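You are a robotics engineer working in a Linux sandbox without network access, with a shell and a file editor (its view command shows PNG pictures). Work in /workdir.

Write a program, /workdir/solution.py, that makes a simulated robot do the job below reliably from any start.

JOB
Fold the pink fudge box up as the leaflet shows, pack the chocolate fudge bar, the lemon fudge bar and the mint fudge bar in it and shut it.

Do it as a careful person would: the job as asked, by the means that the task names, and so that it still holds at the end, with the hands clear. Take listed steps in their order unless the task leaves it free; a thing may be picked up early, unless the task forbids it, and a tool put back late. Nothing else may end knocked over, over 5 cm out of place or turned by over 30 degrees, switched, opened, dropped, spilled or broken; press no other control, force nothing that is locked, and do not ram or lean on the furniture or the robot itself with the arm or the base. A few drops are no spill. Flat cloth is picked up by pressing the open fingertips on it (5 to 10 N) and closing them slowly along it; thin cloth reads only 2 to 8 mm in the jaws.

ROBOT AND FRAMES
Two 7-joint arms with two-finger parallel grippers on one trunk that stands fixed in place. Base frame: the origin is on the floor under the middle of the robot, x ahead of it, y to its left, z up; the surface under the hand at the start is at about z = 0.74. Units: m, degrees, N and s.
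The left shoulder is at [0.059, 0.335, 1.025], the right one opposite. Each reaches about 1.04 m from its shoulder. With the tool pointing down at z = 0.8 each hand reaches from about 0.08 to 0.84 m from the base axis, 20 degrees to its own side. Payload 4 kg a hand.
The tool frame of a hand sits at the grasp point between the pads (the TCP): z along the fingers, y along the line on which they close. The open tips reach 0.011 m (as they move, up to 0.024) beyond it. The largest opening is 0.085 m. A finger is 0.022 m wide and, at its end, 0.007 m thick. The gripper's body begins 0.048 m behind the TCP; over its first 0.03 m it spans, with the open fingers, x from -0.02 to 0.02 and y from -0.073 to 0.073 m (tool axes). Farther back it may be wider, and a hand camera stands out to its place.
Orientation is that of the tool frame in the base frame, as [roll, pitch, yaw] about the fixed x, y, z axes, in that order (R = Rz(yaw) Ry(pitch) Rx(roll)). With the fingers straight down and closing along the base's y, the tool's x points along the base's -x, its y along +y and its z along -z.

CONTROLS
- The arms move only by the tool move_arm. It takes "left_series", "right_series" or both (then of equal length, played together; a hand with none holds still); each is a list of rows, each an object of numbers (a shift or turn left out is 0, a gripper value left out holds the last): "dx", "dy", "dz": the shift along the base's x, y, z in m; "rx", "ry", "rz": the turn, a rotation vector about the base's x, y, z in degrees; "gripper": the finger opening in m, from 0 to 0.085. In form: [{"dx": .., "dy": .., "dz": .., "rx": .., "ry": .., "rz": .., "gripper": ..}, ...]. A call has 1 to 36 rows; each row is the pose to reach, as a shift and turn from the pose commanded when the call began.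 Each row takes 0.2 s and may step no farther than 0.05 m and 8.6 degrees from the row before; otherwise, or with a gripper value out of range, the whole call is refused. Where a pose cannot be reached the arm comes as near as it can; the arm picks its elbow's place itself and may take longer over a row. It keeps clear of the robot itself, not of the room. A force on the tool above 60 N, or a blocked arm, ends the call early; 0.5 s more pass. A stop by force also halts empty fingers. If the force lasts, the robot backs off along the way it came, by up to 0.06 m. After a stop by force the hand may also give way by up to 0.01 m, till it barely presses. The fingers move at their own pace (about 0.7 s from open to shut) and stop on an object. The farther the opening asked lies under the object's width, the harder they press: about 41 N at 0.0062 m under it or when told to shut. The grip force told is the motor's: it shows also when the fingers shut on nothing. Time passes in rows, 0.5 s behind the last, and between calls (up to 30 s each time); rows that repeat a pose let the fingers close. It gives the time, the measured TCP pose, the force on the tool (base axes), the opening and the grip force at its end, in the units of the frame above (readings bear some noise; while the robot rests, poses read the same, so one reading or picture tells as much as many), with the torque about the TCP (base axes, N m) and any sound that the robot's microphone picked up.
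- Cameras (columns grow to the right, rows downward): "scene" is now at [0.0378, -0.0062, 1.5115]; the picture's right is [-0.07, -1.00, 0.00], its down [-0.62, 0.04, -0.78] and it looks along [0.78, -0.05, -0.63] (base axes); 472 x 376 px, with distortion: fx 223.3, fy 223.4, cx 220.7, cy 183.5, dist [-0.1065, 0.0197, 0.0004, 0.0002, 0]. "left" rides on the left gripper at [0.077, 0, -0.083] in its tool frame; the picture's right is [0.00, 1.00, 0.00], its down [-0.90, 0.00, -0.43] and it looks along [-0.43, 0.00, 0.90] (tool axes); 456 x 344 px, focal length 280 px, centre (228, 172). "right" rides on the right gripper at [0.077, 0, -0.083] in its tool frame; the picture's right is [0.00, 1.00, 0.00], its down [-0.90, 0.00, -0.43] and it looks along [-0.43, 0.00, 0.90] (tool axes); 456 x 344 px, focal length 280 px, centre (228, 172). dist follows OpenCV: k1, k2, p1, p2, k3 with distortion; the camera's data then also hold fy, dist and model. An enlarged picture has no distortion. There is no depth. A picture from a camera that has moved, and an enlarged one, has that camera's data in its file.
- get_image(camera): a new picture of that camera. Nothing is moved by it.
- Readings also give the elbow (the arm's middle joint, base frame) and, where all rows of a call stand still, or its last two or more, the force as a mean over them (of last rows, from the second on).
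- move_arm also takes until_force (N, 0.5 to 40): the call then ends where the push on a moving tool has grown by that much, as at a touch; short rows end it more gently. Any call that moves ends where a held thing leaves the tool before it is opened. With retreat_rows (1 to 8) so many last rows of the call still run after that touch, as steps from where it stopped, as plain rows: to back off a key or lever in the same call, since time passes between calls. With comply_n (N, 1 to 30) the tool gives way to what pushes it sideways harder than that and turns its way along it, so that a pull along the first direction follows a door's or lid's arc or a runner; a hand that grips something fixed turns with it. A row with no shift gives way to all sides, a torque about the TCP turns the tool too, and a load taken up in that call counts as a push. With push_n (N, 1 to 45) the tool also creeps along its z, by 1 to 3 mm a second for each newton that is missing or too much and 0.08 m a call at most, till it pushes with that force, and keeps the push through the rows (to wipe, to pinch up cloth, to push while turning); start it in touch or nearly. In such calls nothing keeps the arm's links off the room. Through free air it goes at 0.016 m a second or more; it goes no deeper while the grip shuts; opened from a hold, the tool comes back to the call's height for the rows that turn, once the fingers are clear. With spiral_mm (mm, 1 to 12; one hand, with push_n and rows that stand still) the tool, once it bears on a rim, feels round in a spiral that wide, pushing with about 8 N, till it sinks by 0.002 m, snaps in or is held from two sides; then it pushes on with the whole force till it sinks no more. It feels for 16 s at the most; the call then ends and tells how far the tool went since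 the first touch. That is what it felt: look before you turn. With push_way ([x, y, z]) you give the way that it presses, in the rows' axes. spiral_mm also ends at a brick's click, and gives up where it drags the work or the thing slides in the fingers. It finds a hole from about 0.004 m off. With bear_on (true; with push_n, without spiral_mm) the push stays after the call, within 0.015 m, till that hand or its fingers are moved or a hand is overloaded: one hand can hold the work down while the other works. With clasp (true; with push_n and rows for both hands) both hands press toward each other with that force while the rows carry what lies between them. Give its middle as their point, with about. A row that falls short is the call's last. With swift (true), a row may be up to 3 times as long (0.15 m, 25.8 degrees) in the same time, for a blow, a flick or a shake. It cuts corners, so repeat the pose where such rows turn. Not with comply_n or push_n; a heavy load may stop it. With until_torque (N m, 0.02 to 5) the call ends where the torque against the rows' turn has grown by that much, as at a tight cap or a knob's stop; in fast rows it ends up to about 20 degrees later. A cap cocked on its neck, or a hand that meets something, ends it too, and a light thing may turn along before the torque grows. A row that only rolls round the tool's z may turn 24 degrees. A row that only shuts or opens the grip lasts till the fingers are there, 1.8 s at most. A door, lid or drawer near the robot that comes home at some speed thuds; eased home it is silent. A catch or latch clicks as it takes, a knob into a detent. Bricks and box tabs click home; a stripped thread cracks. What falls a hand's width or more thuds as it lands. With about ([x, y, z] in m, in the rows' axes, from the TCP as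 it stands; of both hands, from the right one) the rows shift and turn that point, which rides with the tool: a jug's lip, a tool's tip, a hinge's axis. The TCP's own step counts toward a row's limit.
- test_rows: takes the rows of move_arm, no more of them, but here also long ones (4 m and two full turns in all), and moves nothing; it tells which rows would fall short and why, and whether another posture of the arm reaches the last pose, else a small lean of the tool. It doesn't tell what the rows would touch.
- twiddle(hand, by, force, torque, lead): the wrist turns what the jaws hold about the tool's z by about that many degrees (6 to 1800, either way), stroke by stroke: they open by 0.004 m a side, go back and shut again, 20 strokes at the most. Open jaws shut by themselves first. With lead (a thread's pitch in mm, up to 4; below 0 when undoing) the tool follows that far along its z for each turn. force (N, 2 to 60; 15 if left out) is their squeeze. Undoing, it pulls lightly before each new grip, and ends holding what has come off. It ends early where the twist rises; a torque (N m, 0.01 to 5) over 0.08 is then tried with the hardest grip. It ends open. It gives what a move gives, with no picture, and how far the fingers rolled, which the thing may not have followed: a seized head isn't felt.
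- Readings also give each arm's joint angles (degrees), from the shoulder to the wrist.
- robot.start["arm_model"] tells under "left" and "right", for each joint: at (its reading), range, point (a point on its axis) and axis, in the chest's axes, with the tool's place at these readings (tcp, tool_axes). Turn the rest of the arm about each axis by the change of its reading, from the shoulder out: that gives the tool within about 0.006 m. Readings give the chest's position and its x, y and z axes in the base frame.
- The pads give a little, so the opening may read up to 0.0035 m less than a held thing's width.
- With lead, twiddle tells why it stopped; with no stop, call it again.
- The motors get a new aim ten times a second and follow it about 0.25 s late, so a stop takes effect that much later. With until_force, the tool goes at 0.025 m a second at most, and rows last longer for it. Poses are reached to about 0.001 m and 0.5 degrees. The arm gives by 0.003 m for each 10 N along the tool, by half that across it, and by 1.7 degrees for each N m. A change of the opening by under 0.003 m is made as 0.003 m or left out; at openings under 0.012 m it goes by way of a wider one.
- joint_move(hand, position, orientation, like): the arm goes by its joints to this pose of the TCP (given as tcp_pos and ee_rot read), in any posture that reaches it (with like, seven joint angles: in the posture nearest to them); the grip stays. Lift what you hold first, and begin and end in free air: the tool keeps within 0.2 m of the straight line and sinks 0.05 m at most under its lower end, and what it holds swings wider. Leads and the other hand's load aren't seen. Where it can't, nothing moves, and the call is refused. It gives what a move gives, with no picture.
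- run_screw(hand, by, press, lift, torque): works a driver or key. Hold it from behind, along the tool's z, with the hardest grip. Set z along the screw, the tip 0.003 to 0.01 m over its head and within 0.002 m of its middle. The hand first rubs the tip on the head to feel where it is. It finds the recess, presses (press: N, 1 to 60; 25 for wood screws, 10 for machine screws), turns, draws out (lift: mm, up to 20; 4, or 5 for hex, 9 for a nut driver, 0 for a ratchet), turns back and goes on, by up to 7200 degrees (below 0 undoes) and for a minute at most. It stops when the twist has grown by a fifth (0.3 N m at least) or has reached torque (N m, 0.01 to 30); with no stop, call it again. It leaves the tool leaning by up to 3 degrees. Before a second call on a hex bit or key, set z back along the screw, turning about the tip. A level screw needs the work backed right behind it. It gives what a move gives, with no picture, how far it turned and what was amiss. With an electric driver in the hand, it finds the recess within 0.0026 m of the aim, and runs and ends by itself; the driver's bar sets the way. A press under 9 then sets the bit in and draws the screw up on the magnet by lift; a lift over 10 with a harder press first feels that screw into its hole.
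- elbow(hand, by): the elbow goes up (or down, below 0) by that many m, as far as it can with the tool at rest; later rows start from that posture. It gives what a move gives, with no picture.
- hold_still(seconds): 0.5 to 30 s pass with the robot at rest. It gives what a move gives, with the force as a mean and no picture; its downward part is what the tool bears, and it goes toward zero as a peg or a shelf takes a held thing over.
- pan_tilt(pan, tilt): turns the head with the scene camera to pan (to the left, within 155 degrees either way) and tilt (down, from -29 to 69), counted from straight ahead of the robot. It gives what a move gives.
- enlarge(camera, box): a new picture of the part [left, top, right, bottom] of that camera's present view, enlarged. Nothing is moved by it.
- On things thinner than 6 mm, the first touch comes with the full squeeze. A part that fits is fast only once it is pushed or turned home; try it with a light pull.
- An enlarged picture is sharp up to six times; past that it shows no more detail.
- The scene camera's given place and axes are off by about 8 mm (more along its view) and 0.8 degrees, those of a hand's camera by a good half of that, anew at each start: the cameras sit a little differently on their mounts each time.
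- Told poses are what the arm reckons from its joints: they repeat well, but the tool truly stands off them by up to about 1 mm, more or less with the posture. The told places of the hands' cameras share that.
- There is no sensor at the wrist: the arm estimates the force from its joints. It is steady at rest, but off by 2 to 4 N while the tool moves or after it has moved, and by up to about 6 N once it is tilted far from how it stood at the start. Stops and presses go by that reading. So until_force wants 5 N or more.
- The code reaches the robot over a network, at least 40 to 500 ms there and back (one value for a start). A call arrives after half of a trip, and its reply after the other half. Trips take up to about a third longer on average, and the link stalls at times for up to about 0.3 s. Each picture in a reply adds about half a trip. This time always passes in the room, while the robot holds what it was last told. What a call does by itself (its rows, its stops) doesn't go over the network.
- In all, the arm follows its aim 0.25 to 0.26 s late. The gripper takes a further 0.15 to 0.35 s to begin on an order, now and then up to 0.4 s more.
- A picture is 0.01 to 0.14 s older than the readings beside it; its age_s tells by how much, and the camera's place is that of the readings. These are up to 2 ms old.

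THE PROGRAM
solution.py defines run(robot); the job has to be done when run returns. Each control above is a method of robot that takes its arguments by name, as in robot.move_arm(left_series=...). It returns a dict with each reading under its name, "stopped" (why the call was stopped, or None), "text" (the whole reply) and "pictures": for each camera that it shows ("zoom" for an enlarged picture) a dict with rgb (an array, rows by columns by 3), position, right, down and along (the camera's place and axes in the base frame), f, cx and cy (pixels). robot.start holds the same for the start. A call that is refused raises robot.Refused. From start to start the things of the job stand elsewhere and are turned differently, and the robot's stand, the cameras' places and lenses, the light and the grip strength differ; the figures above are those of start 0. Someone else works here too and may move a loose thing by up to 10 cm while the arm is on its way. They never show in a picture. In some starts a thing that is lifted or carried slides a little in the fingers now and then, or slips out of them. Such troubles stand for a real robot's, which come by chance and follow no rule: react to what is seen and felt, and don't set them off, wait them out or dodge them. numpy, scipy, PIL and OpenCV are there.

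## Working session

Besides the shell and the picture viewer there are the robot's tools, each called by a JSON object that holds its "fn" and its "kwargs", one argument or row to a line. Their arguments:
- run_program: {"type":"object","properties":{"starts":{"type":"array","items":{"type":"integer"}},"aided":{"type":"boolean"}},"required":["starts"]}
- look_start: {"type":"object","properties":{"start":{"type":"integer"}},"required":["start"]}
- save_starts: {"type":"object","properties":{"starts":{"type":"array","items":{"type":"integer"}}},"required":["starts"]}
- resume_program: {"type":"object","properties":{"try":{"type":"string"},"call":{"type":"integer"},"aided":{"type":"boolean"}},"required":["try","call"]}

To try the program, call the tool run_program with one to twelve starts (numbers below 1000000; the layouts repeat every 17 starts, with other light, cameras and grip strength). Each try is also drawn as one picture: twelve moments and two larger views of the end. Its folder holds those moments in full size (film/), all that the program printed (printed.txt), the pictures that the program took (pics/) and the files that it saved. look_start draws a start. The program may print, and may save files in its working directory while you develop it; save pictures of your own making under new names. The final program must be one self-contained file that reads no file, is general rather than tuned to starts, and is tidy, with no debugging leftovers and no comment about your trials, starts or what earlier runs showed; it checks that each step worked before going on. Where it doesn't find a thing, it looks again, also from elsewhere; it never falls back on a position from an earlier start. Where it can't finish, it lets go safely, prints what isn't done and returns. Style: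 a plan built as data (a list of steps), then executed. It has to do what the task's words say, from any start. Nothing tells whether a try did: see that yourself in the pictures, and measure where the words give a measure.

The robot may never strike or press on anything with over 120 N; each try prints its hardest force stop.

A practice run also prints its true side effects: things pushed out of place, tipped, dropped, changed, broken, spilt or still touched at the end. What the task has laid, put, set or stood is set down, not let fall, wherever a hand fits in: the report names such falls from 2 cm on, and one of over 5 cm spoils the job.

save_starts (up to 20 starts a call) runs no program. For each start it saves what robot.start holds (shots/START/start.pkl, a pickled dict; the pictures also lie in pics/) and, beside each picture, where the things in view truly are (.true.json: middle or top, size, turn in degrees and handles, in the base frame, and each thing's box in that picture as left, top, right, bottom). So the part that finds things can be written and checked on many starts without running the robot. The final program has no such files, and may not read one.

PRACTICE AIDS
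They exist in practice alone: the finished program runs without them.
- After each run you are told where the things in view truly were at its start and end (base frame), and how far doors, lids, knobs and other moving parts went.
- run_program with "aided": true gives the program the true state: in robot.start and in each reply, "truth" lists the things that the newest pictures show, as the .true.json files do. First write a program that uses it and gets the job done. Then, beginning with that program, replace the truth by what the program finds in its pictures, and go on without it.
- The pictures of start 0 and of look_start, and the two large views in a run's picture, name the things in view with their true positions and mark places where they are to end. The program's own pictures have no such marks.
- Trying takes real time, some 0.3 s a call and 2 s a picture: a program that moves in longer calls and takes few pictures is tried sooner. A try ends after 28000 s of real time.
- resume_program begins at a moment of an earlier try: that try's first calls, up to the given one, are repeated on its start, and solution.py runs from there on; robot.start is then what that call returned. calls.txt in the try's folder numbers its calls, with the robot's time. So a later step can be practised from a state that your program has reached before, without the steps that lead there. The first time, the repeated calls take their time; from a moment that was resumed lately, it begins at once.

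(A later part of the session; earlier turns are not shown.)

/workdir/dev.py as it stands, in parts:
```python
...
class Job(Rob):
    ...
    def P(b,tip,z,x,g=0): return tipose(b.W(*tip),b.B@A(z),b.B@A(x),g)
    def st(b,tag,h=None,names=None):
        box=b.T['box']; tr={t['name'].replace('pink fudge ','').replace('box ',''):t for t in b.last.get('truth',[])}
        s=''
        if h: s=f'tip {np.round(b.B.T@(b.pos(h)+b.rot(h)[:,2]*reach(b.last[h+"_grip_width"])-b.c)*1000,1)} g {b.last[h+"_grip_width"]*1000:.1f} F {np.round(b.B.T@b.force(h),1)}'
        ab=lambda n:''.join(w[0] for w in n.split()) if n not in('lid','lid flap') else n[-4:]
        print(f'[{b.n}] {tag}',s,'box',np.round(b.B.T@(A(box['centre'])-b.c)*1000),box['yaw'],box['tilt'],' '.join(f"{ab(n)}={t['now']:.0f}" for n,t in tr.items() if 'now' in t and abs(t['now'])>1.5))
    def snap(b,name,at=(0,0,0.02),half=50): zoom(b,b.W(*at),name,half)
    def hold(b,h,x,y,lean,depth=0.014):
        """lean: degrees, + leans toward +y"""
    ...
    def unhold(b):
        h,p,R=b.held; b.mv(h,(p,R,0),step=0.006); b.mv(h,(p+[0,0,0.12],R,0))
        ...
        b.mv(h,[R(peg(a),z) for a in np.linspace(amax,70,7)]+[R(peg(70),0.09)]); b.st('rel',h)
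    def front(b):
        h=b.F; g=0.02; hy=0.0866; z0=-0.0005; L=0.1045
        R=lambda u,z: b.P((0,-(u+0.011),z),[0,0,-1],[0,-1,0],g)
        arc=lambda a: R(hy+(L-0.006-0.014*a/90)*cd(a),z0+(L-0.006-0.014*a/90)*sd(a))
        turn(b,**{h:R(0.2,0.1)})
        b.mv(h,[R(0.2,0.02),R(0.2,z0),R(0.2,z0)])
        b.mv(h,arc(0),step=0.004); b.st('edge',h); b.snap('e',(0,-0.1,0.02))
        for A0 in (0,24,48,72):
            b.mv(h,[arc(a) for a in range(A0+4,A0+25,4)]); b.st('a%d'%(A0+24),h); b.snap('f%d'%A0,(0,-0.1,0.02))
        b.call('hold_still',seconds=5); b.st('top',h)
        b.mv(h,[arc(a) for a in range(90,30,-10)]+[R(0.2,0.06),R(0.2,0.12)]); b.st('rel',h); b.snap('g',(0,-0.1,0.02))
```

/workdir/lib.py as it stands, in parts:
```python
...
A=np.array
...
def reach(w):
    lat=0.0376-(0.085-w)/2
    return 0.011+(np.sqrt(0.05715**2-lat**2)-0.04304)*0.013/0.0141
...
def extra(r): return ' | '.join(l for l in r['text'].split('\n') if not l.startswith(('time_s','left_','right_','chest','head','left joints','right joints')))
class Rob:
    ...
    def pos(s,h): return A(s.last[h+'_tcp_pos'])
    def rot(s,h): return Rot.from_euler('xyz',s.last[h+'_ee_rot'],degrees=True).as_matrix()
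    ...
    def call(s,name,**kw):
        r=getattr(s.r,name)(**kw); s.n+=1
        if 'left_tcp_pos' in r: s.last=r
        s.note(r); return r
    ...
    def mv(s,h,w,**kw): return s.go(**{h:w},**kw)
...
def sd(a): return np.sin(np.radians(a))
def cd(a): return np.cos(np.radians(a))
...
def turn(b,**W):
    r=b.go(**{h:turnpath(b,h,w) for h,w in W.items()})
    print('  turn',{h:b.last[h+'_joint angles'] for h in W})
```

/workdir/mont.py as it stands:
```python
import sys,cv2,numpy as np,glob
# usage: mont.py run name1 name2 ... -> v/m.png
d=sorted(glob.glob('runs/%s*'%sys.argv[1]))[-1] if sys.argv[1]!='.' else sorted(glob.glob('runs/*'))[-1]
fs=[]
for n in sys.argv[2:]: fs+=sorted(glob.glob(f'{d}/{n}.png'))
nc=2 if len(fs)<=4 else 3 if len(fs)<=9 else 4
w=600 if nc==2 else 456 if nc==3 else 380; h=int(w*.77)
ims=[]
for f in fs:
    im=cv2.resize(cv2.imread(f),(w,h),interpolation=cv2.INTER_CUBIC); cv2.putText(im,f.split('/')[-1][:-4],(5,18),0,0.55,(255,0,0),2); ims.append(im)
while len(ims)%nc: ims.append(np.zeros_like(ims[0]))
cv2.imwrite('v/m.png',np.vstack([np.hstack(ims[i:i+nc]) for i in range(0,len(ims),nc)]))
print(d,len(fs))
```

{"fn": "resume_program", "kwargs": {
  "try": "runs/019_start16",
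  "call": 51,
  "aided": true
}}

```text
start 16: the program ran to its end; ended at 192 s after 19 calls; force stops 0; side effects: fudge box is still touched; picture: runs/020_start16/film.png
truly, at the start (base frame, m): pink fudge box middle [0.571, -0.003, 0.741], turned 173.0 degrees; chocolate fudge bar middle [0.808, 0.163, 0.753], turned -80.0 degrees; pink fudge box inside top [0.571, -0.005, 0.743], turned 173.0 degrees; lemon fudge bar middle [0.806, 0.007, 0.753], turned -93.0 degrees; mint fudge bar middle [0.805, -0.129, 0.753], turned -101.0 degrees; pink fudge box inner wall middle [0.593, 0.165, 0.741], turned to -0.0 degrees (shut 90.0, open 0.0); pink fudge box wall top middle [0.589, 0.137, 0.741], turned to -0.0 degrees (shut 90.0, open 0.0); pink fudge box right front ear middle [0.479, 0.123, 0.741], turned to -0.0 degrees (shut 90.0, open 0.0); pink fudge box front wall middle [0.586, 0.109, 0.741], turned to -0.0 degrees (shut 90.0, open 0.0); letter o tile middle [0.678, 0.493, 0.753], turned -81.0 degrees; pink fudge box right lid wing middle [0.446, -0.211, 0.741], turned to 0.0 degrees (shut 90.0, open 0.0); pink fudge box right back ear middle [0.451, -0.1, 0.741], turned to 0.0 degrees (shut 90.0, open 0.0); pink fudge box left front ear middle [0.692, 0.095, 0.741], turned to -0.0 degrees (shut 90.0, open 0.0); pink fudge box lid middle [0.543, -0.22, 0.741], turned to 0.0 degrees (shut 90.0, open 0.0); letter t tile middle [0.743, 0.493, 0.753], turned -81.0 degrees; pink fudge box back wall middle [0.557, -0.114, 0.741], turned to -0.0 degrees (shut 90.0, open 0.0)
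truly, at the end (base frame, m): pink fudge box middle [0.57, -0.003, 0.741], turned 172.0 degrees; chocolate fudge bar middle [0.808, 0.163, 0.753], turned -80.0 degrees; pink fudge box inside top [0.569, -0.005, 0.743], turned 172.0 degrees; lemon fudge bar middle [0.806, 0.007, 0.753], turned -93.0 degrees; mint fudge bar middle [0.805, -0.129, 0.753], turned -101.0 degrees; pink fudge box left back ear middle [0.618, -0.092, 0.773], turned to 93.7 degrees (shut 90.0, open 0.0); pink fudge box right back ear middle [0.497, -0.077, 0.774], turned to 88.8 degrees (shut 90.0, open 0.0); pink fudge box back wall middle [0.553, -0.114, 0.741], turned to 0.2 degrees (shut 90.0, open 0.0); pink fudge box right side middle [0.482, 0.01, 0.766], turned to 74.8 degrees (shut 90.0, open 0.0); pink fudge box left side middle [0.657, -0.016, 0.766], turned to 75.0 degrees (shut 90.0, open 0.0); pink fudge box right front ear middle [0.523, 0.088, 0.774], turned to 91.1 degrees (shut 90.0, open 0.0); pink fudge box left front ear middle [0.641, 0.071, 0.774], turned to 90.1 degrees (shut 90.0, open 0.0); pink fudge box inner wall middle [0.594, 0.161, 0.761], turned to 1.6 degrees (shut 90.0, open 0.0); pink fudge box front wall middle [0.586, 0.108, 0.743], turned to 3.9 degrees (shut 90.0, open 0.0); pink fudge box wall top middle [0.59, 0.136, 0.747], turned to 24.4 degrees (shut 90.0, open 0.0); pink fudge box lid middle [0.538, -0.22, 0.742], turned to -0.2 degrees (shut 90.0, open 0.0)
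truly, parts that move: pink fudge box inner wall turns from 90 (shut) to 0 (open) degrees: -0 at the start, -0 to 15.7 on the way, 1.6 at the end; pink fudge box wall top turns from 90 (shut) to 0 (open) degrees: -0 at the start, -0 to 52.4 on the way, 24.4 at the end; pink fudge box right front ear turns from 90 (shut) to 0 (open) degrees: -0 at the start, -1 to 154.9 on the way, 91.1 at the end; pink fudge box front wall turns from 90 (shut) to 0 (open) degrees: -0 at the start, -0 to 12.1 on the way, 3.9 at the end; pink fudge box right lid wing turns from 90 (shut) to 0 (open) degrees: 0 at the start, 0 to 0 on the way, 0 at the end; pink fudge box right back ear turns from 90 (shut) to 0 (open) degrees: 0 at the start, -1 to 151.9 on the way, 88.8 at the end; pink fudge box left front ear turns from 90 (shut) to 0 (open) degrees: -0 at the start, -2.3 to 153.7 on the way, 90.1 at the end; pink fudge box lid turns from 90 (shut) to 0 (open) degrees: 0 at the start, -0.2 to 0 on the way, -0.2 at the end
  turn {'right': [27.8, 41.0, 14.5, 89.6, -44.9, 48.3, -85.3]}
  turn {'left': [10.9, 42.6, -3.4, 78.5, 2.6, 58.8, -96.6]}
[7] edge tip [   0.4 -204.5    0.7] g 19.9 F [  1.9 -12.1   3.2] box [0. 0. 1.] 172.0 0 lbe=94 rbe=89 rs=75 ls=75 rfe=91 lfe=90
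[9] a24 tip [   0.5 -191.4   38.6] g 19.9 F [ -0.9 -10.4   3.6] box [0. 0. 1.] 172.0 0 iw=16 wt=25 lbe=94 rbe=89 rs=75 ls=75 fw=2 rfe=91 lfe=90
[11] a48 tip [   0.5 -159.7   66.6] g 19.9 F [ 0.1 -4.3  0.6] box [0. 0. 1.] 172.0 0 iw=16 wt=52 lbe=94 rbe=89 rs=75 ls=75 fw=12 rfe=91 lfe=90
[13] a72 tip [   0.2 -123.7   82.2] g 19.9 F [-1.8 -2.2  1.6] box [0. 0. 1.] 172.0 0 lbe=94 rbe=89 rs=75 ls=75 iw=2 wt=24 rfe=91 lfe=90 fw=4
[15] a96 tip [  0.2 -88.7  81.8] g 19.9 F [-1.3 -2.   0. ] box [0. 0. 1.] 172.0 0 lbe=94 rbe=89 rs=75 rfe=91 ls=75 lfe=90 fw=4 wt=24 iw=2
[17] top tip [  0.2 -88.7  82.2] g 19.9 F [-1.2 -1.8 -0.2] box [0. 0. 1.] 172.0 0 lbe=94 rbe=89 rs=75 ls=75 rfe=91 lfe=90 fw=4 wt=24 iw=2
[18] rel tip [   0.9 -210.7  119.7] g 19.9 F [-0.8 -2.  -0.5] box [0. 0. 1.] 172.0 0 lbe=94 rbe=89 rs=75 ls=75 rfe=91 lfe=90 iw=2 fw=4 wt=24
```

```bash
cd /workdir; python3 mont.py . e 'f[0-9]*' g
```

```text
runs/020_start16 6
```

View /workdir/v/m.png

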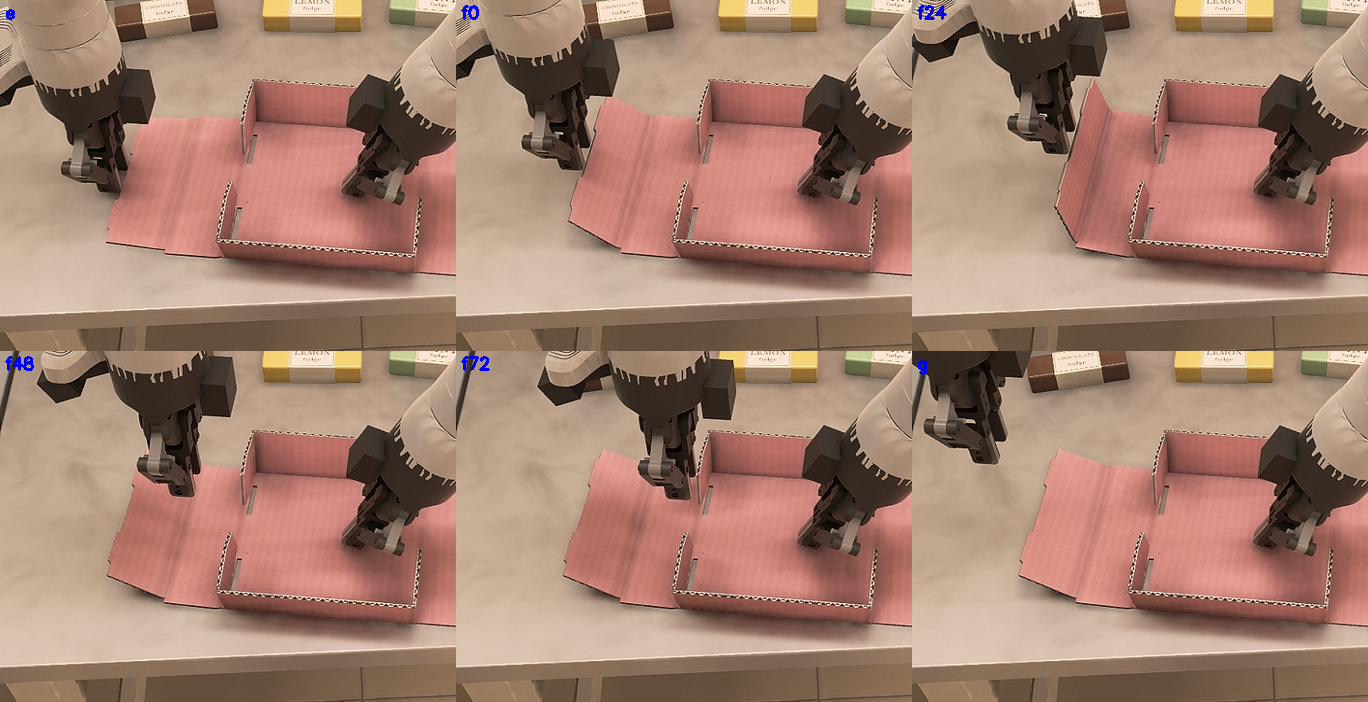

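```bash
cd /workdir; cat >> dev.py <<'E'
    def front1(b):
        h=b.F; g=0.02; hy=0.1377; z0=-0.0005; L=0.0558
        R=lambda u,z: b.P((0,-(u+0.011),z),[0,0,-1],[0,-1,0],g)
        arc=lambda a: R(hy+(L-0.009)*cd(a),z0+(L-0.009)*sd(a))
        turn(b,**{h:R(0.202,0.1)})
        b.mv(h,[R(0.202,0.02),R(0.202,z0),R(0.202,z0)])
        b.mv(h,arc(0),step=0.004)
        b.mv(h,[arc(a) for a in range(6,109,6)]); b.call('hold_still',seconds=3); b.st('top',h); b.snap('e',(0,-0.1,0.02))
        b.mv(h,[arc(a) for a in range(96,40,-12)]+[R(0.2,0.04),R(0.21,0.1)]); b.st('rel',h)
    def vee(b,B,al,g):
        """B = (u,v) inner tip corner of the leading finger relative to front hinge"""
        e=A([cd(al),sd(al)]); m=A(B)-e*g/2
        return b.P((0,-0.0866+m[0],0.0015+m[1]),[0,sd(al),-cd(al)],[1,0,0],g)
    def front2(b):
        h=b.F
        def pt(th,ps,a):
            h2=0.0511*A([-cd(th),sd(th)]); p2=min(ps,90); t=th+p2; i=th+ps
            q=h2+0.0067*A([-cd(t),sd(t)])+a*A([-cd(i),sd(i)]); n=A([-sd(i),-cd(i)])
            return q+0.0015*n,n
        def pose(th,ps,a,al,g):
            q,n=pt(th,ps,a); e=A([cd(al),sd(al)])
            if n@e<0: q=q-0.007*e*min(1,-(n@e)*3)
            return b.vee(q,al,g)
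        al=50
        turn(b,**{h:b.vee((-0.12,0.08),al,0)})
        b.mv(h,[b.vee((-0.11,0.012),al,0),pose(0,52,0.018,al,0)],step=0.01); b.st('under',h); b.snap('f0',(0,-0.1,0.02))
        for T in (0,30,60):
            b.mv(h,[pose(th,min(65,52+th),0.018+0.006*th/90,al,0.05*min(1,max(0,(th-8)/50))) for th in range(T+5,T+31,5)]); b.st('th%d'%(T+30),h); b.snap('f%d'%(T+30),(0,-0.1,0.02))
        def v(ps):
            a=np.interp(ps,[65,110],[0.024,0.034]); q,n=pt(90,ps,a)
            al=min(50,(180-ps)/2); g=(q[0]+0.0015)/cd(al)
            return b.vee(q,al,max(g,0.05 if ps<90 else 0))
        for T in (65,95,125,150):
            b.mv(h,[v(ps) for ps in range(T+5,T+31,5)]); b.st('ps%d'%(T+30),h); b.snap('g%03d'%(T+30),(0,-0.1,0.02))
        r=b.mv(h,[(None,None,0)]*3); print(extra(r)); b.st('pinch',h)
        b.mv(h,[(None,None,0.04)]*3); b.mv(h,(b.p[h]+[0,0,0.1],)); b.st('rel',h); b.snap('h',(0,-0.1,0.02))
E
cat > solution.py <<'E'
import sys
sys.path.insert(0,'/workdir')
from dev import *
def run(robot):
    b=Job(robot)
    b.hold(b.K,0,0.02,25)
    b.front1(); b.front2(); b.unhold(); b.st('end')
E
```

```text
(no output)
```

{"fn": "resume_program", "kwargs": {
  "try": "runs/019_start16",
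  "call": 51,
  "aided": true
}}

```text
start 16: the program ran to its end; ended at 217 s after 34 calls; force stops 0; side effects: none; picture: runs/021_start16/film.png
truly, at the start (base frame, m): pink fudge box middle [0.571, -0.003, 0.741], turned 173.0 degrees; chocolate fudge bar middle [0.808, 0.163, 0.753], turned -80.0 degrees; pink fudge box inside top [0.571, -0.005, 0.743], turned 173.0 degrees; lemon fudge bar middle [0.806, 0.007, 0.753], turned -93.0 degrees; mint fudge bar middle [0.805, -0.129, 0.753], turned -101.0 degrees; pink fudge box inner wall middle [0.593, 0.165, 0.741], turned to -0.0 degrees (shut 90.0, open 0.0); pink fudge box wall top middle [0.589, 0.137, 0.741], turned to -0.0 degrees (shut 90.0, open 0.0); pink fudge box right front ear middle [0.479, 0.123, 0.741], turned to -0.0 degrees (shut 90.0, open 0.0); pink fudge box front wall middle [0.586, 0.109, 0.741], turned to -0.0 degrees (shut 90.0, open 0.0); letter o tile middle [0.678, 0.493, 0.753], turned -81.0 degrees; pink fudge box right lid wing middle [0.446, -0.211, 0.741], turned to 0.0 degrees (shut 90.0, open 0.0); pink fudge box right back ear middle [0.451, -0.1, 0.741], turned to 0.0 degrees (shut 90.0, open 0.0); pink fudge box left front ear middle [0.692, 0.095, 0.741], turned to -0.0 degrees (shut 90.0, open 0.0); pink fudge box lid middle [0.543, -0.22, 0.741], turned to 0.0 degrees (shut 90.0, open 0.0); letter t tile middle [0.743, 0.493, 0.753], turned -81.0 degrees; pink fudge box back wall middle [0.557, -0.114, 0.741], turned to -0.0 degrees (shut 90.0, open 0.0)
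truly, at the end (base frame, m): pink fudge box middle [0.569, -0.003, 0.741], turned 172.0 degrees; chocolate fudge bar middle [0.808, 0.163, 0.753], turned -80.0 degrees; pink fudge box inside top [0.569, -0.005, 0.743], turned 172.0 degrees; lemon fudge bar middle [0.806, 0.007, 0.753], turned -93.0 degrees; mint fudge bar middle [0.805, -0.129, 0.753], turned -101.0 degrees; pink fudge box right front ear middle [0.522, 0.087, 0.774], turned to 91.1 degrees (shut 90.0, open 0.0); pink fudge box left front ear middle [0.641, 0.07, 0.774], turned to 90.1 degrees (shut 90.0, open 0.0); pink fudge box inner wall middle [0.59, 0.138, 0.767], turned to 89.6 degrees (shut 90.0, open 0.0); pink fudge box left back ear middle [0.617, -0.093, 0.774], turned to 93.7 degrees (shut 90.0, open 0.0); pink fudge box front wall middle [0.586, 0.108, 0.742], turned to 0.0 degrees (shut 90.0, open 0.0); pink fudge box right back ear middle [0.497, -0.077, 0.774], turned to 88.8 degrees (shut 90.0, open 0.0); pink fudge box wall top middle [0.59, 0.136, 0.742], turned to 2.9 degrees (shut 90.0, open 0.0); pink fudge box left side middle [0.656, -0.016, 0.766], turned to 75.0 degrees (shut 90.0, open 0.0); pink fudge box right side middle [0.482, 0.01, 0.766], turned to 74.8 degrees (shut 90.0, open 0.0); pink fudge box back wall middle [0.553, -0.114, 0.742], turned to 0.1 degrees (shut 90.0, open 0.0); pink fudge box lid middle [0.537, -0.22, 0.742], turned to -0.1 degrees (shut 90.0, open 0.0)
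truly, parts that move: pink fudge box inner wall turns from 90 (shut) to 0 (open) degrees: -0 at the start, -0 to 154.7 on the way, 89.6 at the end; pink fudge box wall top turns from 90 (shut) to 0 (open) degrees: -0 at the start, -0 to 13.9 on the way, 2.9 at the end; pink fudge box right front ear turns from 90 (shut) to 0 (open) degrees: -0 at the start, -0 to 91.1 on the way, 91.1 at the end; pink fudge box front wall turns from 90 (shut) to 0 (open) degrees: -0 at the start, -0 to 10.6 on the way, 0 at the end; pink fudge box right lid wing turns from 90 (shut) to 0 (open) degrees: 0 at the start, 0 to 0 on the way, 0 at the end; pink fudge box right back ear turns from 90 (shut) to 0 (open) degrees: 0 at the start, 0 to 88.8 on the way, 88.8 at the end; pink fudge box left front ear turns from 90 (shut) to 0 (open) degrees: -0 at the start, -0 to 90.1 on the way, 90.1 at the end; pink fudge box lid turns from 90 (shut) to 0 (open) degrees: 0 at the start, -0.2 to 0 on the way, -0.1 at the end
  turn {'right': [27.8, 40.9, 14.6, 89.5, -44.9, 48.3, -85.4]}
  turn {'left': [10.6, 42.6, -3.5, 78.5, 2.6, 58.9, -96.4]}
[9] top tip [   0.1 -134.4   44. ] g 19.9 F [ 0.4 -5.4  0.4] box [0. 0. 1.] 172.0 0 iw=102 wt=14 fw=6 lbe=94 rbe=89 rfe=91 lfe=90 rs=75 ls=75
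[11] rel tip [   0.3 -221.2  100. ] g 19.9 F [-0.6 -1.4  0.9] box [0. 0. 1.] 172.0 0 lbe=94 rbe=89 rs=75 ls=75 iw=57 rfe=91 lfe=90 wt=4
  turn {'left': [-15.6, 58.3, -6.6, 74.4, -42.8, 73.4, -138.0]}
[13] under tip [   0.3 -159.1   14.2] g 0.0 F [-1.9 -2.2 -0.5] box [0. 0. 1.] 172.0 0 iw=59 wt=4 lbe=94 rbe=89 rs=75 ls=75 rfe=91 lfe=90
[15] th30 tip [  -0.5 -141.8   39.9] g 22.2 F [-2.1 -2.8 -0.5] box [1. 0. 1.] 172.0 0 iw=89 wt=9 fw=11 lbe=94 rbe=89 rs=75 ls=75 rfe=91 lfe=90
[17] th60 tip [   0.3 -115.4   49.8] g 50.3 F [-2.7 -2.7 -0.2] box [1. 0. 1.] 172.0 0 iw=105 wt=11 fw=4 lbe=94 rbe=89 rfe=91 lfe=90 rs=75 ls=75
[19] th90 tip [  0.  -75.2  48.3] g 50.3 F [-1.5 -2.4  2.9] box [1. 0. 1.] 172.0 0 iw=145 fw=2 rfe=91 lfe=90 wt=10 lbe=94 rbe=89 rs=75 ls=75
[21] ps95 tip [  0.1 -68.9  34.7] g 54.2 F [-2.1 -1.2  3.9] box [1. 0. 1.] 172.0 0 iw=155 rfe=91 lfe=90 wt=13 lbe=94 rbe=89 rs=75 ls=75
[23] ps125 tip [  0.1 -69.3  24.5] g 41.3 F [-1.  -1.7  2.6] box [1. 0. 1.] 172.0 0 iw=155 rfe=91 lfe=90 wt=12 lbe=94 rbe=89 rs=75 ls=75
[25] ps155 tip [  0.  -75.5  20.6] g 25.0 F [ 0.  -1.5  2.3] box [1. 0. 1.] 172.0 0 iw=152 rfe=91 lfe=90 wt=8 lbe=94 rbe=89 rs=75 ls=75
[27] ps180 tip [  0.3 -83.2  18. ] g 9.4 F [-0.6 -1.9 -1.3] box [1. 0. 1.] 172.0 0 rfe=91 lfe=90 iw=90 wt=3 lbe=94 rbe=89 rs=75 ls=75

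[29] pinch tip [  0.5 -82.9  18.5] g 0.0 F [-0.1 -1.8 -1. ] box [1. 0. 1.] 172.0 0 rfe=91 lfe=90 iw=90 wt=3 lbe=94 rbe=89 rs=75 ls=75
[31] rel tip [  0.1 -82.3 120.3] g 40.2 F [-1.3 -2.4 -1.1] box [1. 0. 1.] 172.0 0 lbe=94 rbe=89 rs=75 ls=75 rfe=91 lfe=90 iw=90 wt=3
[34] end  box [1. 0. 1.] 172.0 0 rfe=91 lfe=90 iw=90 lbe=94 rbe=89 wt=3 ls=75 rs=75
```

```bash
cd /workdir; python3 mont.py . e 'f[0-9]*' 'g*' h
```

```text
runs/021_start16 10
```

View /workdir/v/m.png

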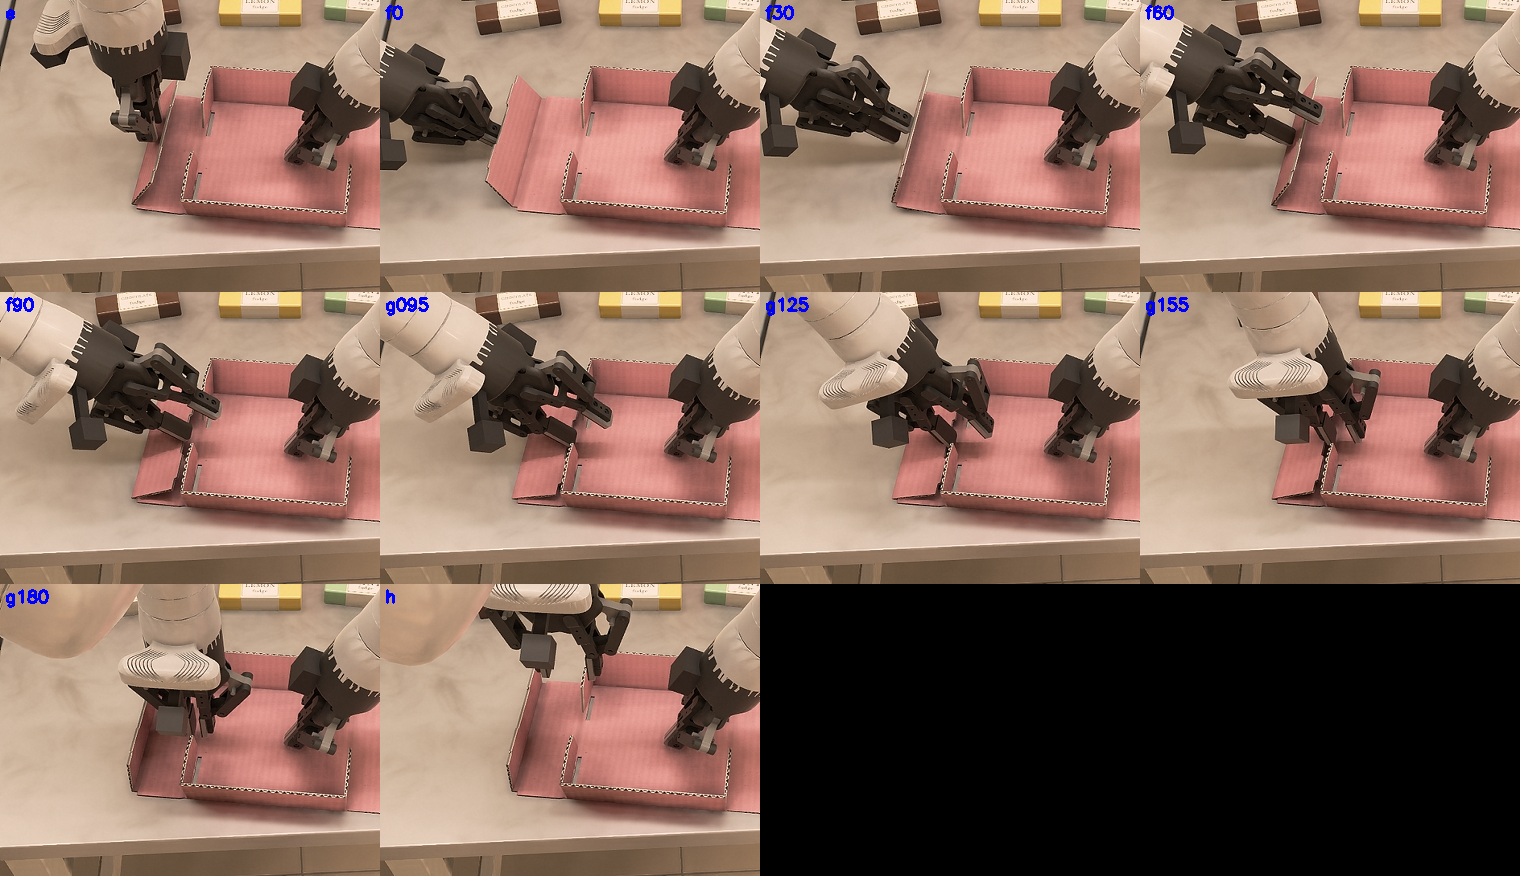

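```bash
cd /workdir
python3 - <<'E'
s=open('dev.py').read()
s=s[:s.index('    def front(b):')]
s+='''    def tip(b,h): return b.B.T@(b.pos(h)+b.rot(h)[:,2]*reach(b.last[h+"_grip_width"])-b.c)
    def front1(b):
        h=b.F; g=0.02; hy=0.141; z0=-0.0005; L=0.0525
        R=lambda u,z: b.P((0,-(u+0.011),z),[0,0,-1],[0,-1,0],g)
        arc=lambda a: R(hy+(L-0.009)*cd(a),z0+(L-0.009)*sd(a))
        turn(b,**{h:R(0.202,0.1)})
        b.mv(h,[R(0.202,0.02),R(0.202,z0),R(0.202,z0)])
        b.mv(h,arc(0),step=0.004)
        b.mv(h,[arc(a) for a in range(6,139,6)]); b.call('hold_still',seconds=4); b.st('top',h); b.snap('e',(0,-0.1,0.02))
        b.mv(h,[arc(120),arc(100),R(0.152,0.04),R(0.152,z0),R(0.152,z0)],step=0.01); b.st('down',h)
        b.mv(h,[R(0.135,z0)]*3,step=0.004); b.st('probe',h)
        L=-b.tip(h)[1]-0.011-0.0866; print('L',L)
        arc=lambda a: R(0.0866+(L-0.010)*cd(a),z0+(L-0.010)*sd(a))
        b.mv(h,arc(0),step=0.004); b.st('pre',h); b.snap('f0',(0,-0.1,0.02))
        b.mv(h,[arc(a) for a in range(6,49,6)]); b.st('48',h); b.snap('f1',(0,-0.1,0.02))
        b.mv(h,[arc(a) for a in range(54,91,6)]); b.call('hold_still',seconds=4); b.st('90',h); b.snap('f2',(0,-0.1,0.02))
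        b.mv(h,[arc(a) for a in range(80,30,-10)]+[R(0.15,0.04),R(0.15,0.1)]); b.st('rel',h); b.snap('f3',(0,-0.1,0.02))
    def vee(b,a,al,g):
        """a = (u,v) inner tip corner of the outer finger relative to front hinge"""
        e=A([cd(al),sd(al)]); m=A(a)+e*g/2
        return b.P((0,-0.0866+m[0],0.0015+m[1]),[0,sd(al),-cd(al)],[1,0,0],g)
    def front2(b):
        h=b.F; al=50; v=0.02
        turn(b,**{h:b.vee((-0.07,0.07),al,0.085)})
        b.mv(h,[b.vee((-0.05,v),al,0.085),b.vee((-0.025,v),al,0.085)]); b.st('near',h); b.snap('g0',(0,-0.1,0.02))
        b.mv(h,[b.vee((-0.0015,v),al,0.085)],step=0.004); b.st('up',h); b.snap('g1',(0,-0.1,0.02))
        def w(ps):
            q=A([0.0067,0.0511])+0.033*A([sd(ps),cd(ps)])+0.0015*A([-cd(ps),sd(ps)]); d=q-[-0.0015,v]
            return b.vee((-0.0015,v),np.degrees(np.arctan2(d[1],d[0])) if ps<165 else 0,np.linalg.norm(d))
        b.mv(h,[w(75)]*3); b.st('ps75',h)
        for T in (75,100,125,150):
            b.mv(h,[w(ps) for ps in np.arange(T+2.5,T+26,2.5)]); b.st('ps%d'%(T+25),h); b.snap('g%03d'%(T+25),(0,-0.1,0.02))
        r=b.mv(h,[(None,None,0)]*3); print(extra(r)); b.st('pinch',h)
        b.mv(h,[(None,None,0.04)]*3); b.mv(h,(b.p[h]+[0,0,0.1],)); b.st('rel',h); b.snap('h',(0,-0.1,0.02))
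'''
open('dev.py','w').write(s)
E
```

```text
(no output)
```

{"fn": "resume_program", "kwargs": {
  "try": "runs/019_start16",
  "call": 51,
  "aided": true
}}

```text
start 16: the program ran to its end; ended at 237 s after 41 calls; force stops 0; side effects: none; picture: runs/022_start16/film.png
truly, at the start (base frame, m): pink fudge box middle [0.571, -0.003, 0.741], turned 173.0 degrees; chocolate fudge bar middle [0.808, 0.163, 0.753], turned -80.0 degrees; pink fudge box inside top [0.571, -0.005, 0.743], turned 173.0 degrees; lemon fudge bar middle [0.806, 0.007, 0.753], turned -93.0 degrees; mint fudge bar middle [0.805, -0.129, 0.753], turned -101.0 degrees; pink fudge box inner wall middle [0.593, 0.165, 0.741], turned to -0.0 degrees (shut 90.0, open 0.0); pink fudge box wall top middle [0.589, 0.137, 0.741], turned to -0.0 degrees (shut 90.0, open 0.0); pink fudge box right front ear middle [0.479, 0.123, 0.741], turned to -0.0 degrees (shut 90.0, open 0.0); pink fudge box front wall middle [0.586, 0.109, 0.741], turned to -0.0 degrees (shut 90.0, open 0.0); letter o tile middle [0.678, 0.493, 0.753], turned -81.0 degrees; pink fudge box right lid wing middle [0.446, -0.211, 0.741], turned to 0.0 degrees (shut 90.0, open 0.0); pink fudge box right back ear middle [0.451, -0.1, 0.741], turned to 0.0 degrees (shut 90.0, open 0.0); pink fudge box left front ear middle [0.692, 0.095, 0.741], turned to -0.0 degrees (shut 90.0, open 0.0); pink fudge box lid middle [0.543, -0.22, 0.741], turned to 0.0 degrees (shut 90.0, open 0.0); letter t tile middle [0.743, 0.493, 0.753], turned -81.0 degrees; pink fudge box back wall middle [0.557, -0.114, 0.741], turned to -0.0 degrees (shut 90.0, open 0.0)
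truly, at the end (base frame, m): pink fudge box middle [0.569, -0.003, 0.741], turned 172.0 degrees; chocolate fudge bar middle [0.808, 0.163, 0.753], turned -80.0 degrees; pink fudge box inside top [0.569, -0.005, 0.743], turned 172.0 degrees; lemon fudge bar middle [0.806, 0.007, 0.753], turned -93.0 degrees; mint fudge bar middle [0.805, -0.129, 0.753], turned -101.0 degrees; pink fudge box right front ear middle [0.522, 0.087, 0.774], turned to 91.1 degrees (shut 90.0, open 0.0); pink fudge box left front ear middle [0.641, 0.07, 0.774], turned to 90.1 degrees (shut 90.0, open 0.0); pink fudge box inner wall middle [0.591, 0.144, 0.767], turned to 77.9 degrees (shut 90.0, open 0.0); pink fudge box left back ear middle [0.617, -0.093, 0.774], turned to 93.6 degrees (shut 90.0, open 0.0); pink fudge box right back ear middle [0.497, -0.077, 0.774], turned to 88.7 degrees (shut 90.0, open 0.0); pink fudge box front wall middle [0.586, 0.108, 0.742], turned to 0.0 degrees (shut 90.0, open 0.0); pink fudge box left side middle [0.656, -0.016, 0.766], turned to 75.0 degrees (shut 90.0, open 0.0); pink fudge box wall top middle [0.59, 0.136, 0.742], turned to 2.0 degrees (shut 90.0, open 0.0); pink fudge box right side middle [0.482, 0.01, 0.766], turned to 74.8 degrees (shut 90.0, open 0.0); pink fudge box back wall middle [0.553, -0.114, 0.742], turned to 0.0 degrees (shut 90.0, open 0.0); pink fudge box lid middle [0.537, -0.22, 0.742], turned to -0.1 degrees (shut 90.0, open 0.0)
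truly, parts that move: pink fudge box inner wall turns from 90 (shut) to 0 (open) degrees: -0 at the start, -0 to 135.3 on the way, 77.9 at the end; pink fudge box wall top turns from 90 (shut) to 0 (open) degrees: -0 at the start, -1.9 to 11.5 on the way, 2 at the end; pink fudge box right front ear turns from 90 (shut) to 0 (open) degrees: -0 at the start, -0 to 91.1 on the way, 91.1 at the end; pink fudge box front wall turns from 90 (shut) to 0 (open) degrees: -0 at the start, -0.1 to 5.3 on the way, 0 at the end; pink fudge box right lid wing turns from 90 (shut) to 0 (open) degrees: 0 at the start, 0 to 0 on the way, 0 at the end; pink fudge box right back ear turns from 90 (shut) to 0 (open) degrees: 0 at the start, 0 to 88.8 on the way, 88.7 at the end; pink fudge box left front ear turns from 90 (shut) to 0 (open) degrees: -0 at the start, -0 to 90.1 on the way, 90.1 at the end; pink fudge box lid turns from 90 (shut) to 0 (open) degrees: 0 at the start, -0.2 to 0 on the way, -0.1 at the end
  turn {'right': [27.8, 40.9, 14.6, 89.5, -44.9, 48.3, -85.4]}
  turn {'left': [10.6, 42.6, -3.5, 78.5, 2.6, 58.9, -96.4]}
[9] top tip [  -0.  -119.6   29. ] g 19.9 F [-2.1 -4.3  1.2] box [-0.  1.  1.] 172.0 0 iw=135 fw=4 wt=11 rfe=91 lfe=90 lbe=94 rbe=89 rs=75 ls=75
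[11] down tip [  -1.2 -164.    11.1] g 20.7 F [ 5.1 -6.1 20. ] box [-0.  1.  1.] 172.0 0 iw=82 lbe=94 rbe=89 rs=75 ls=75 lfe=90 rfe=91
[12] probe tip [  -1.3 -156.    12.2] g 20.7 F [  5.4 -15.6  23.4] box [-0.  1.  1.] 172.0 0 iw=92 lbe=94 rbe=89 rs=75 ls=75 lfe=90 rfe=91
L 0.05838109188125097
[13] pre tip [  -1.2 -155.9   12.2] g 20.7 F [  5.7 -15.7  23.3] box [-0.  1.  1.] 172.0 0 iw=92 lbe=94 rbe=89 rs=75 ls=75 lfe=90 rfe=91
[15] 48 tip [   0.  -130.7   35.5] g 19.9 F [ 0.3 -3.7  1. ] box [-0.  1.  1.] 172.0 0 iw=121 wt=6 fw=5 lbe=94 rfe=91 rbe=89 lfe=90 rs=75 ls=75
[18] 90 tip [  0.  -97.6  47.9] g 19.9 F [-1.5 -1.1  0. ] box [1. 1. 1.] 172.0 0 iw=78 rfe=91 lfe=90 lbe=94 rbe=89 wt=2 rs=75 ls=75
[20] rel tip [   0.9 -161.    99.3] g 19.9 F [-0.1 -0.9 -1. ] box [1. 1. 1.] 172.0 0 lbe=94 rbe=89 rs=75 ls=75 iw=62 rfe=91 lfe=90
  turn {'left': [-9.0, 54.7, -8.9, 80.8, -46.8, 65.8, -141.0]}
[23] near tip [ -0.6 -89.5  65.6] g 85.0 F [ 5.2 -9.8 22.7] box [1. 0. 1.] 172.0 0 iw=75 lfe=90 rfe=91 lbe=94 rbe=89 wt=-2 rs=75 ls=75
[25] up tip [  0.4 -53.1  62. ] g 83.5 F [-1.5  5.  12.7] box [1. 0. 1.] 171.0 0 rfe=91 lfe=90 lbe=94 rbe=89 iw=122 rs=75 ls=75
[27] ps75 tip [  0.5 -61.7  48.2] g 56.2 F [-0.7  4.7 10.4] box [1. 0. 1.] 171.0 0 rfe=91 lfe=90 iw=122 lbe=94 rbe=89 rs=75 ls=75
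[28] ps100 tip [  0.6 -66.3  35.8] g 49.5 F [-1.2 -0.2  3.3] box [1. 0. 1.] 171.0 0 iw=115 rfe=91 lfe=90 lbe=94 rbe=89 wt=3 rs=75 ls=75
[30] ps125 tip [  0.3 -70.4  28.1] g 39.4 F [-1.6 -0.1  0.2] box [1. 0. 1.] 171.0 0 rfe=91 lfe=90 iw=78 wt=2 lbe=94 rbe=89 rs=75 ls=75
[32] ps150 tip [  0.6 -75.2  23.2] g 26.5 F [-2.  -2.3 -1.1] box [0. 0. 1.] 171.0 0 rfe=91 lfe=90 iw=78 wt=2 lbe=94 rbe=89 rs=75 ls=75
[34] ps175 tip [  0.5 -81.1  21.8] g 12.5 F [-0.9 -1.7 -0.2] box [0. 0. 1.] 171.0 0 rfe=91 lfe=90 iw=78 wt=2 lbe=94 rbe=89 rs=75 ls=75

[36] pinch tip [  0.7 -82.1  21.5] g 0.0 F [-1.1 -1.6  0.1] box [0. 0. 1.] 171.0 0 rfe=91 lfe=90 iw=78 wt=2 lbe=94 rbe=89 rs=75 ls=75
[38] rel tip [  0.9 -82.1 124.2] g 40.2 F [-0.1 -1.7 -1.1] box [0. 0. 1.] 171.0 0 lbe=94 rbe=89 rs=75 ls=75 rfe=91 lfe=90 iw=78 wt=2
[41] end  box [1. 0. 1.] 172.0 0 rfe=91 lfe=90 iw=78 lbe=94 rbe=89 ls=75 wt=2 rs=75
```

```bash
cd /workdir; python3 mont.py . e 'f[0-9]*' g0 g1 'g1??' h
```

```text
runs/022_start16 12
```

View /workdir/v/m.png

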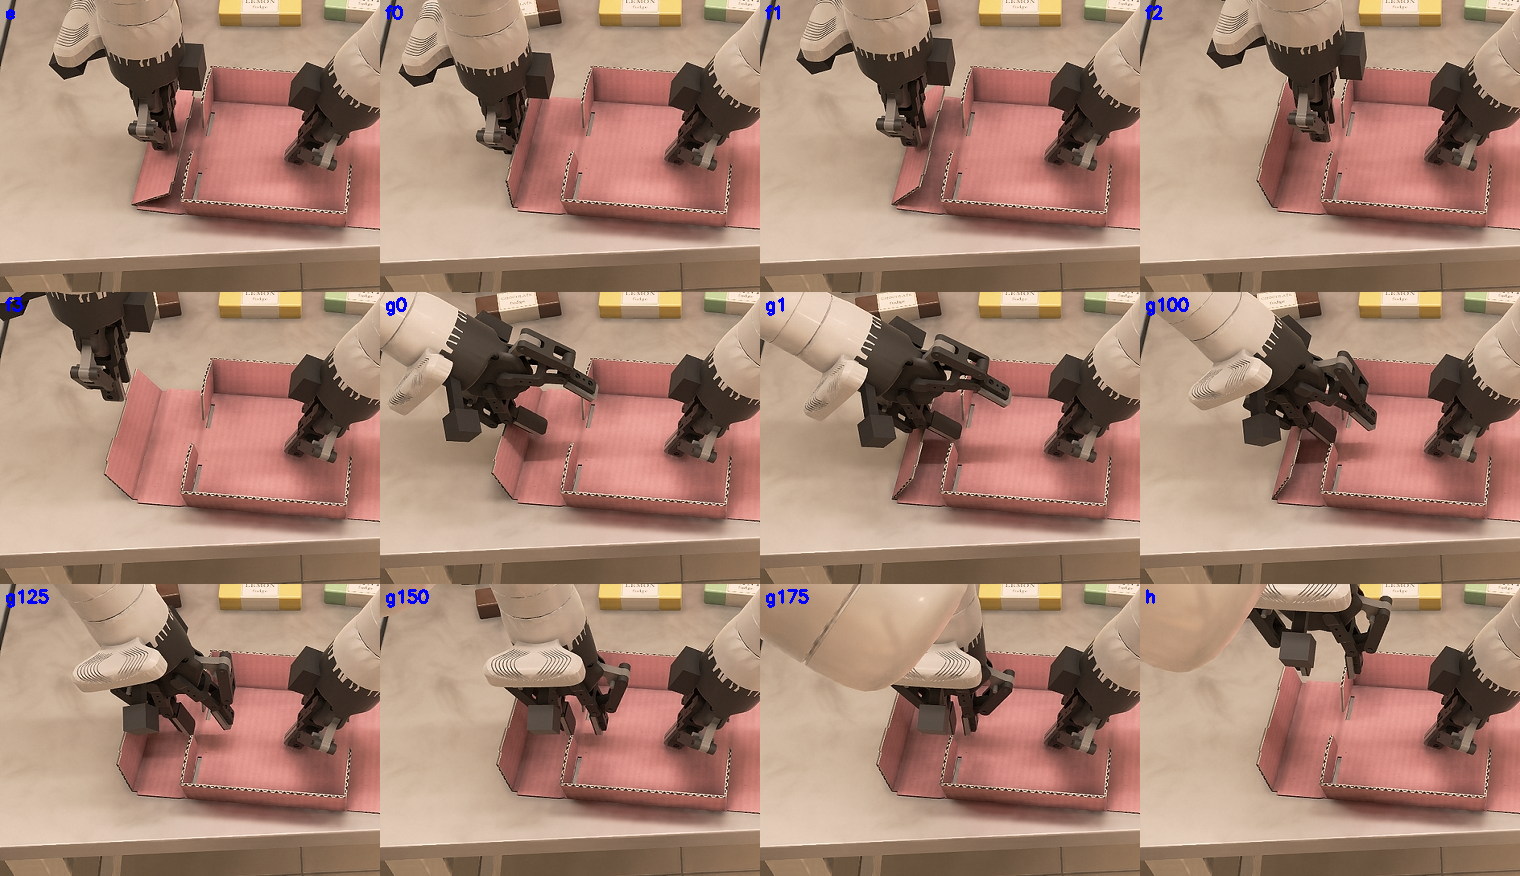

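```bash
cd /workdir
python3 - <<'E'
s=open('dev.py').read()
s=s.replace("b.mv(h,[arc(120),arc(100),R(0.152,0.04),R(0.152,z0),R(0.152,z0)],step=0.01)","b.mv(h,[arc(120),arc(100),arc(80),R(0.172,0.04),R(0.172,z0),R(0.15,z0)],step=0.01)")
open('dev.py','w').write(s)
E
```

```text
(no output)
```

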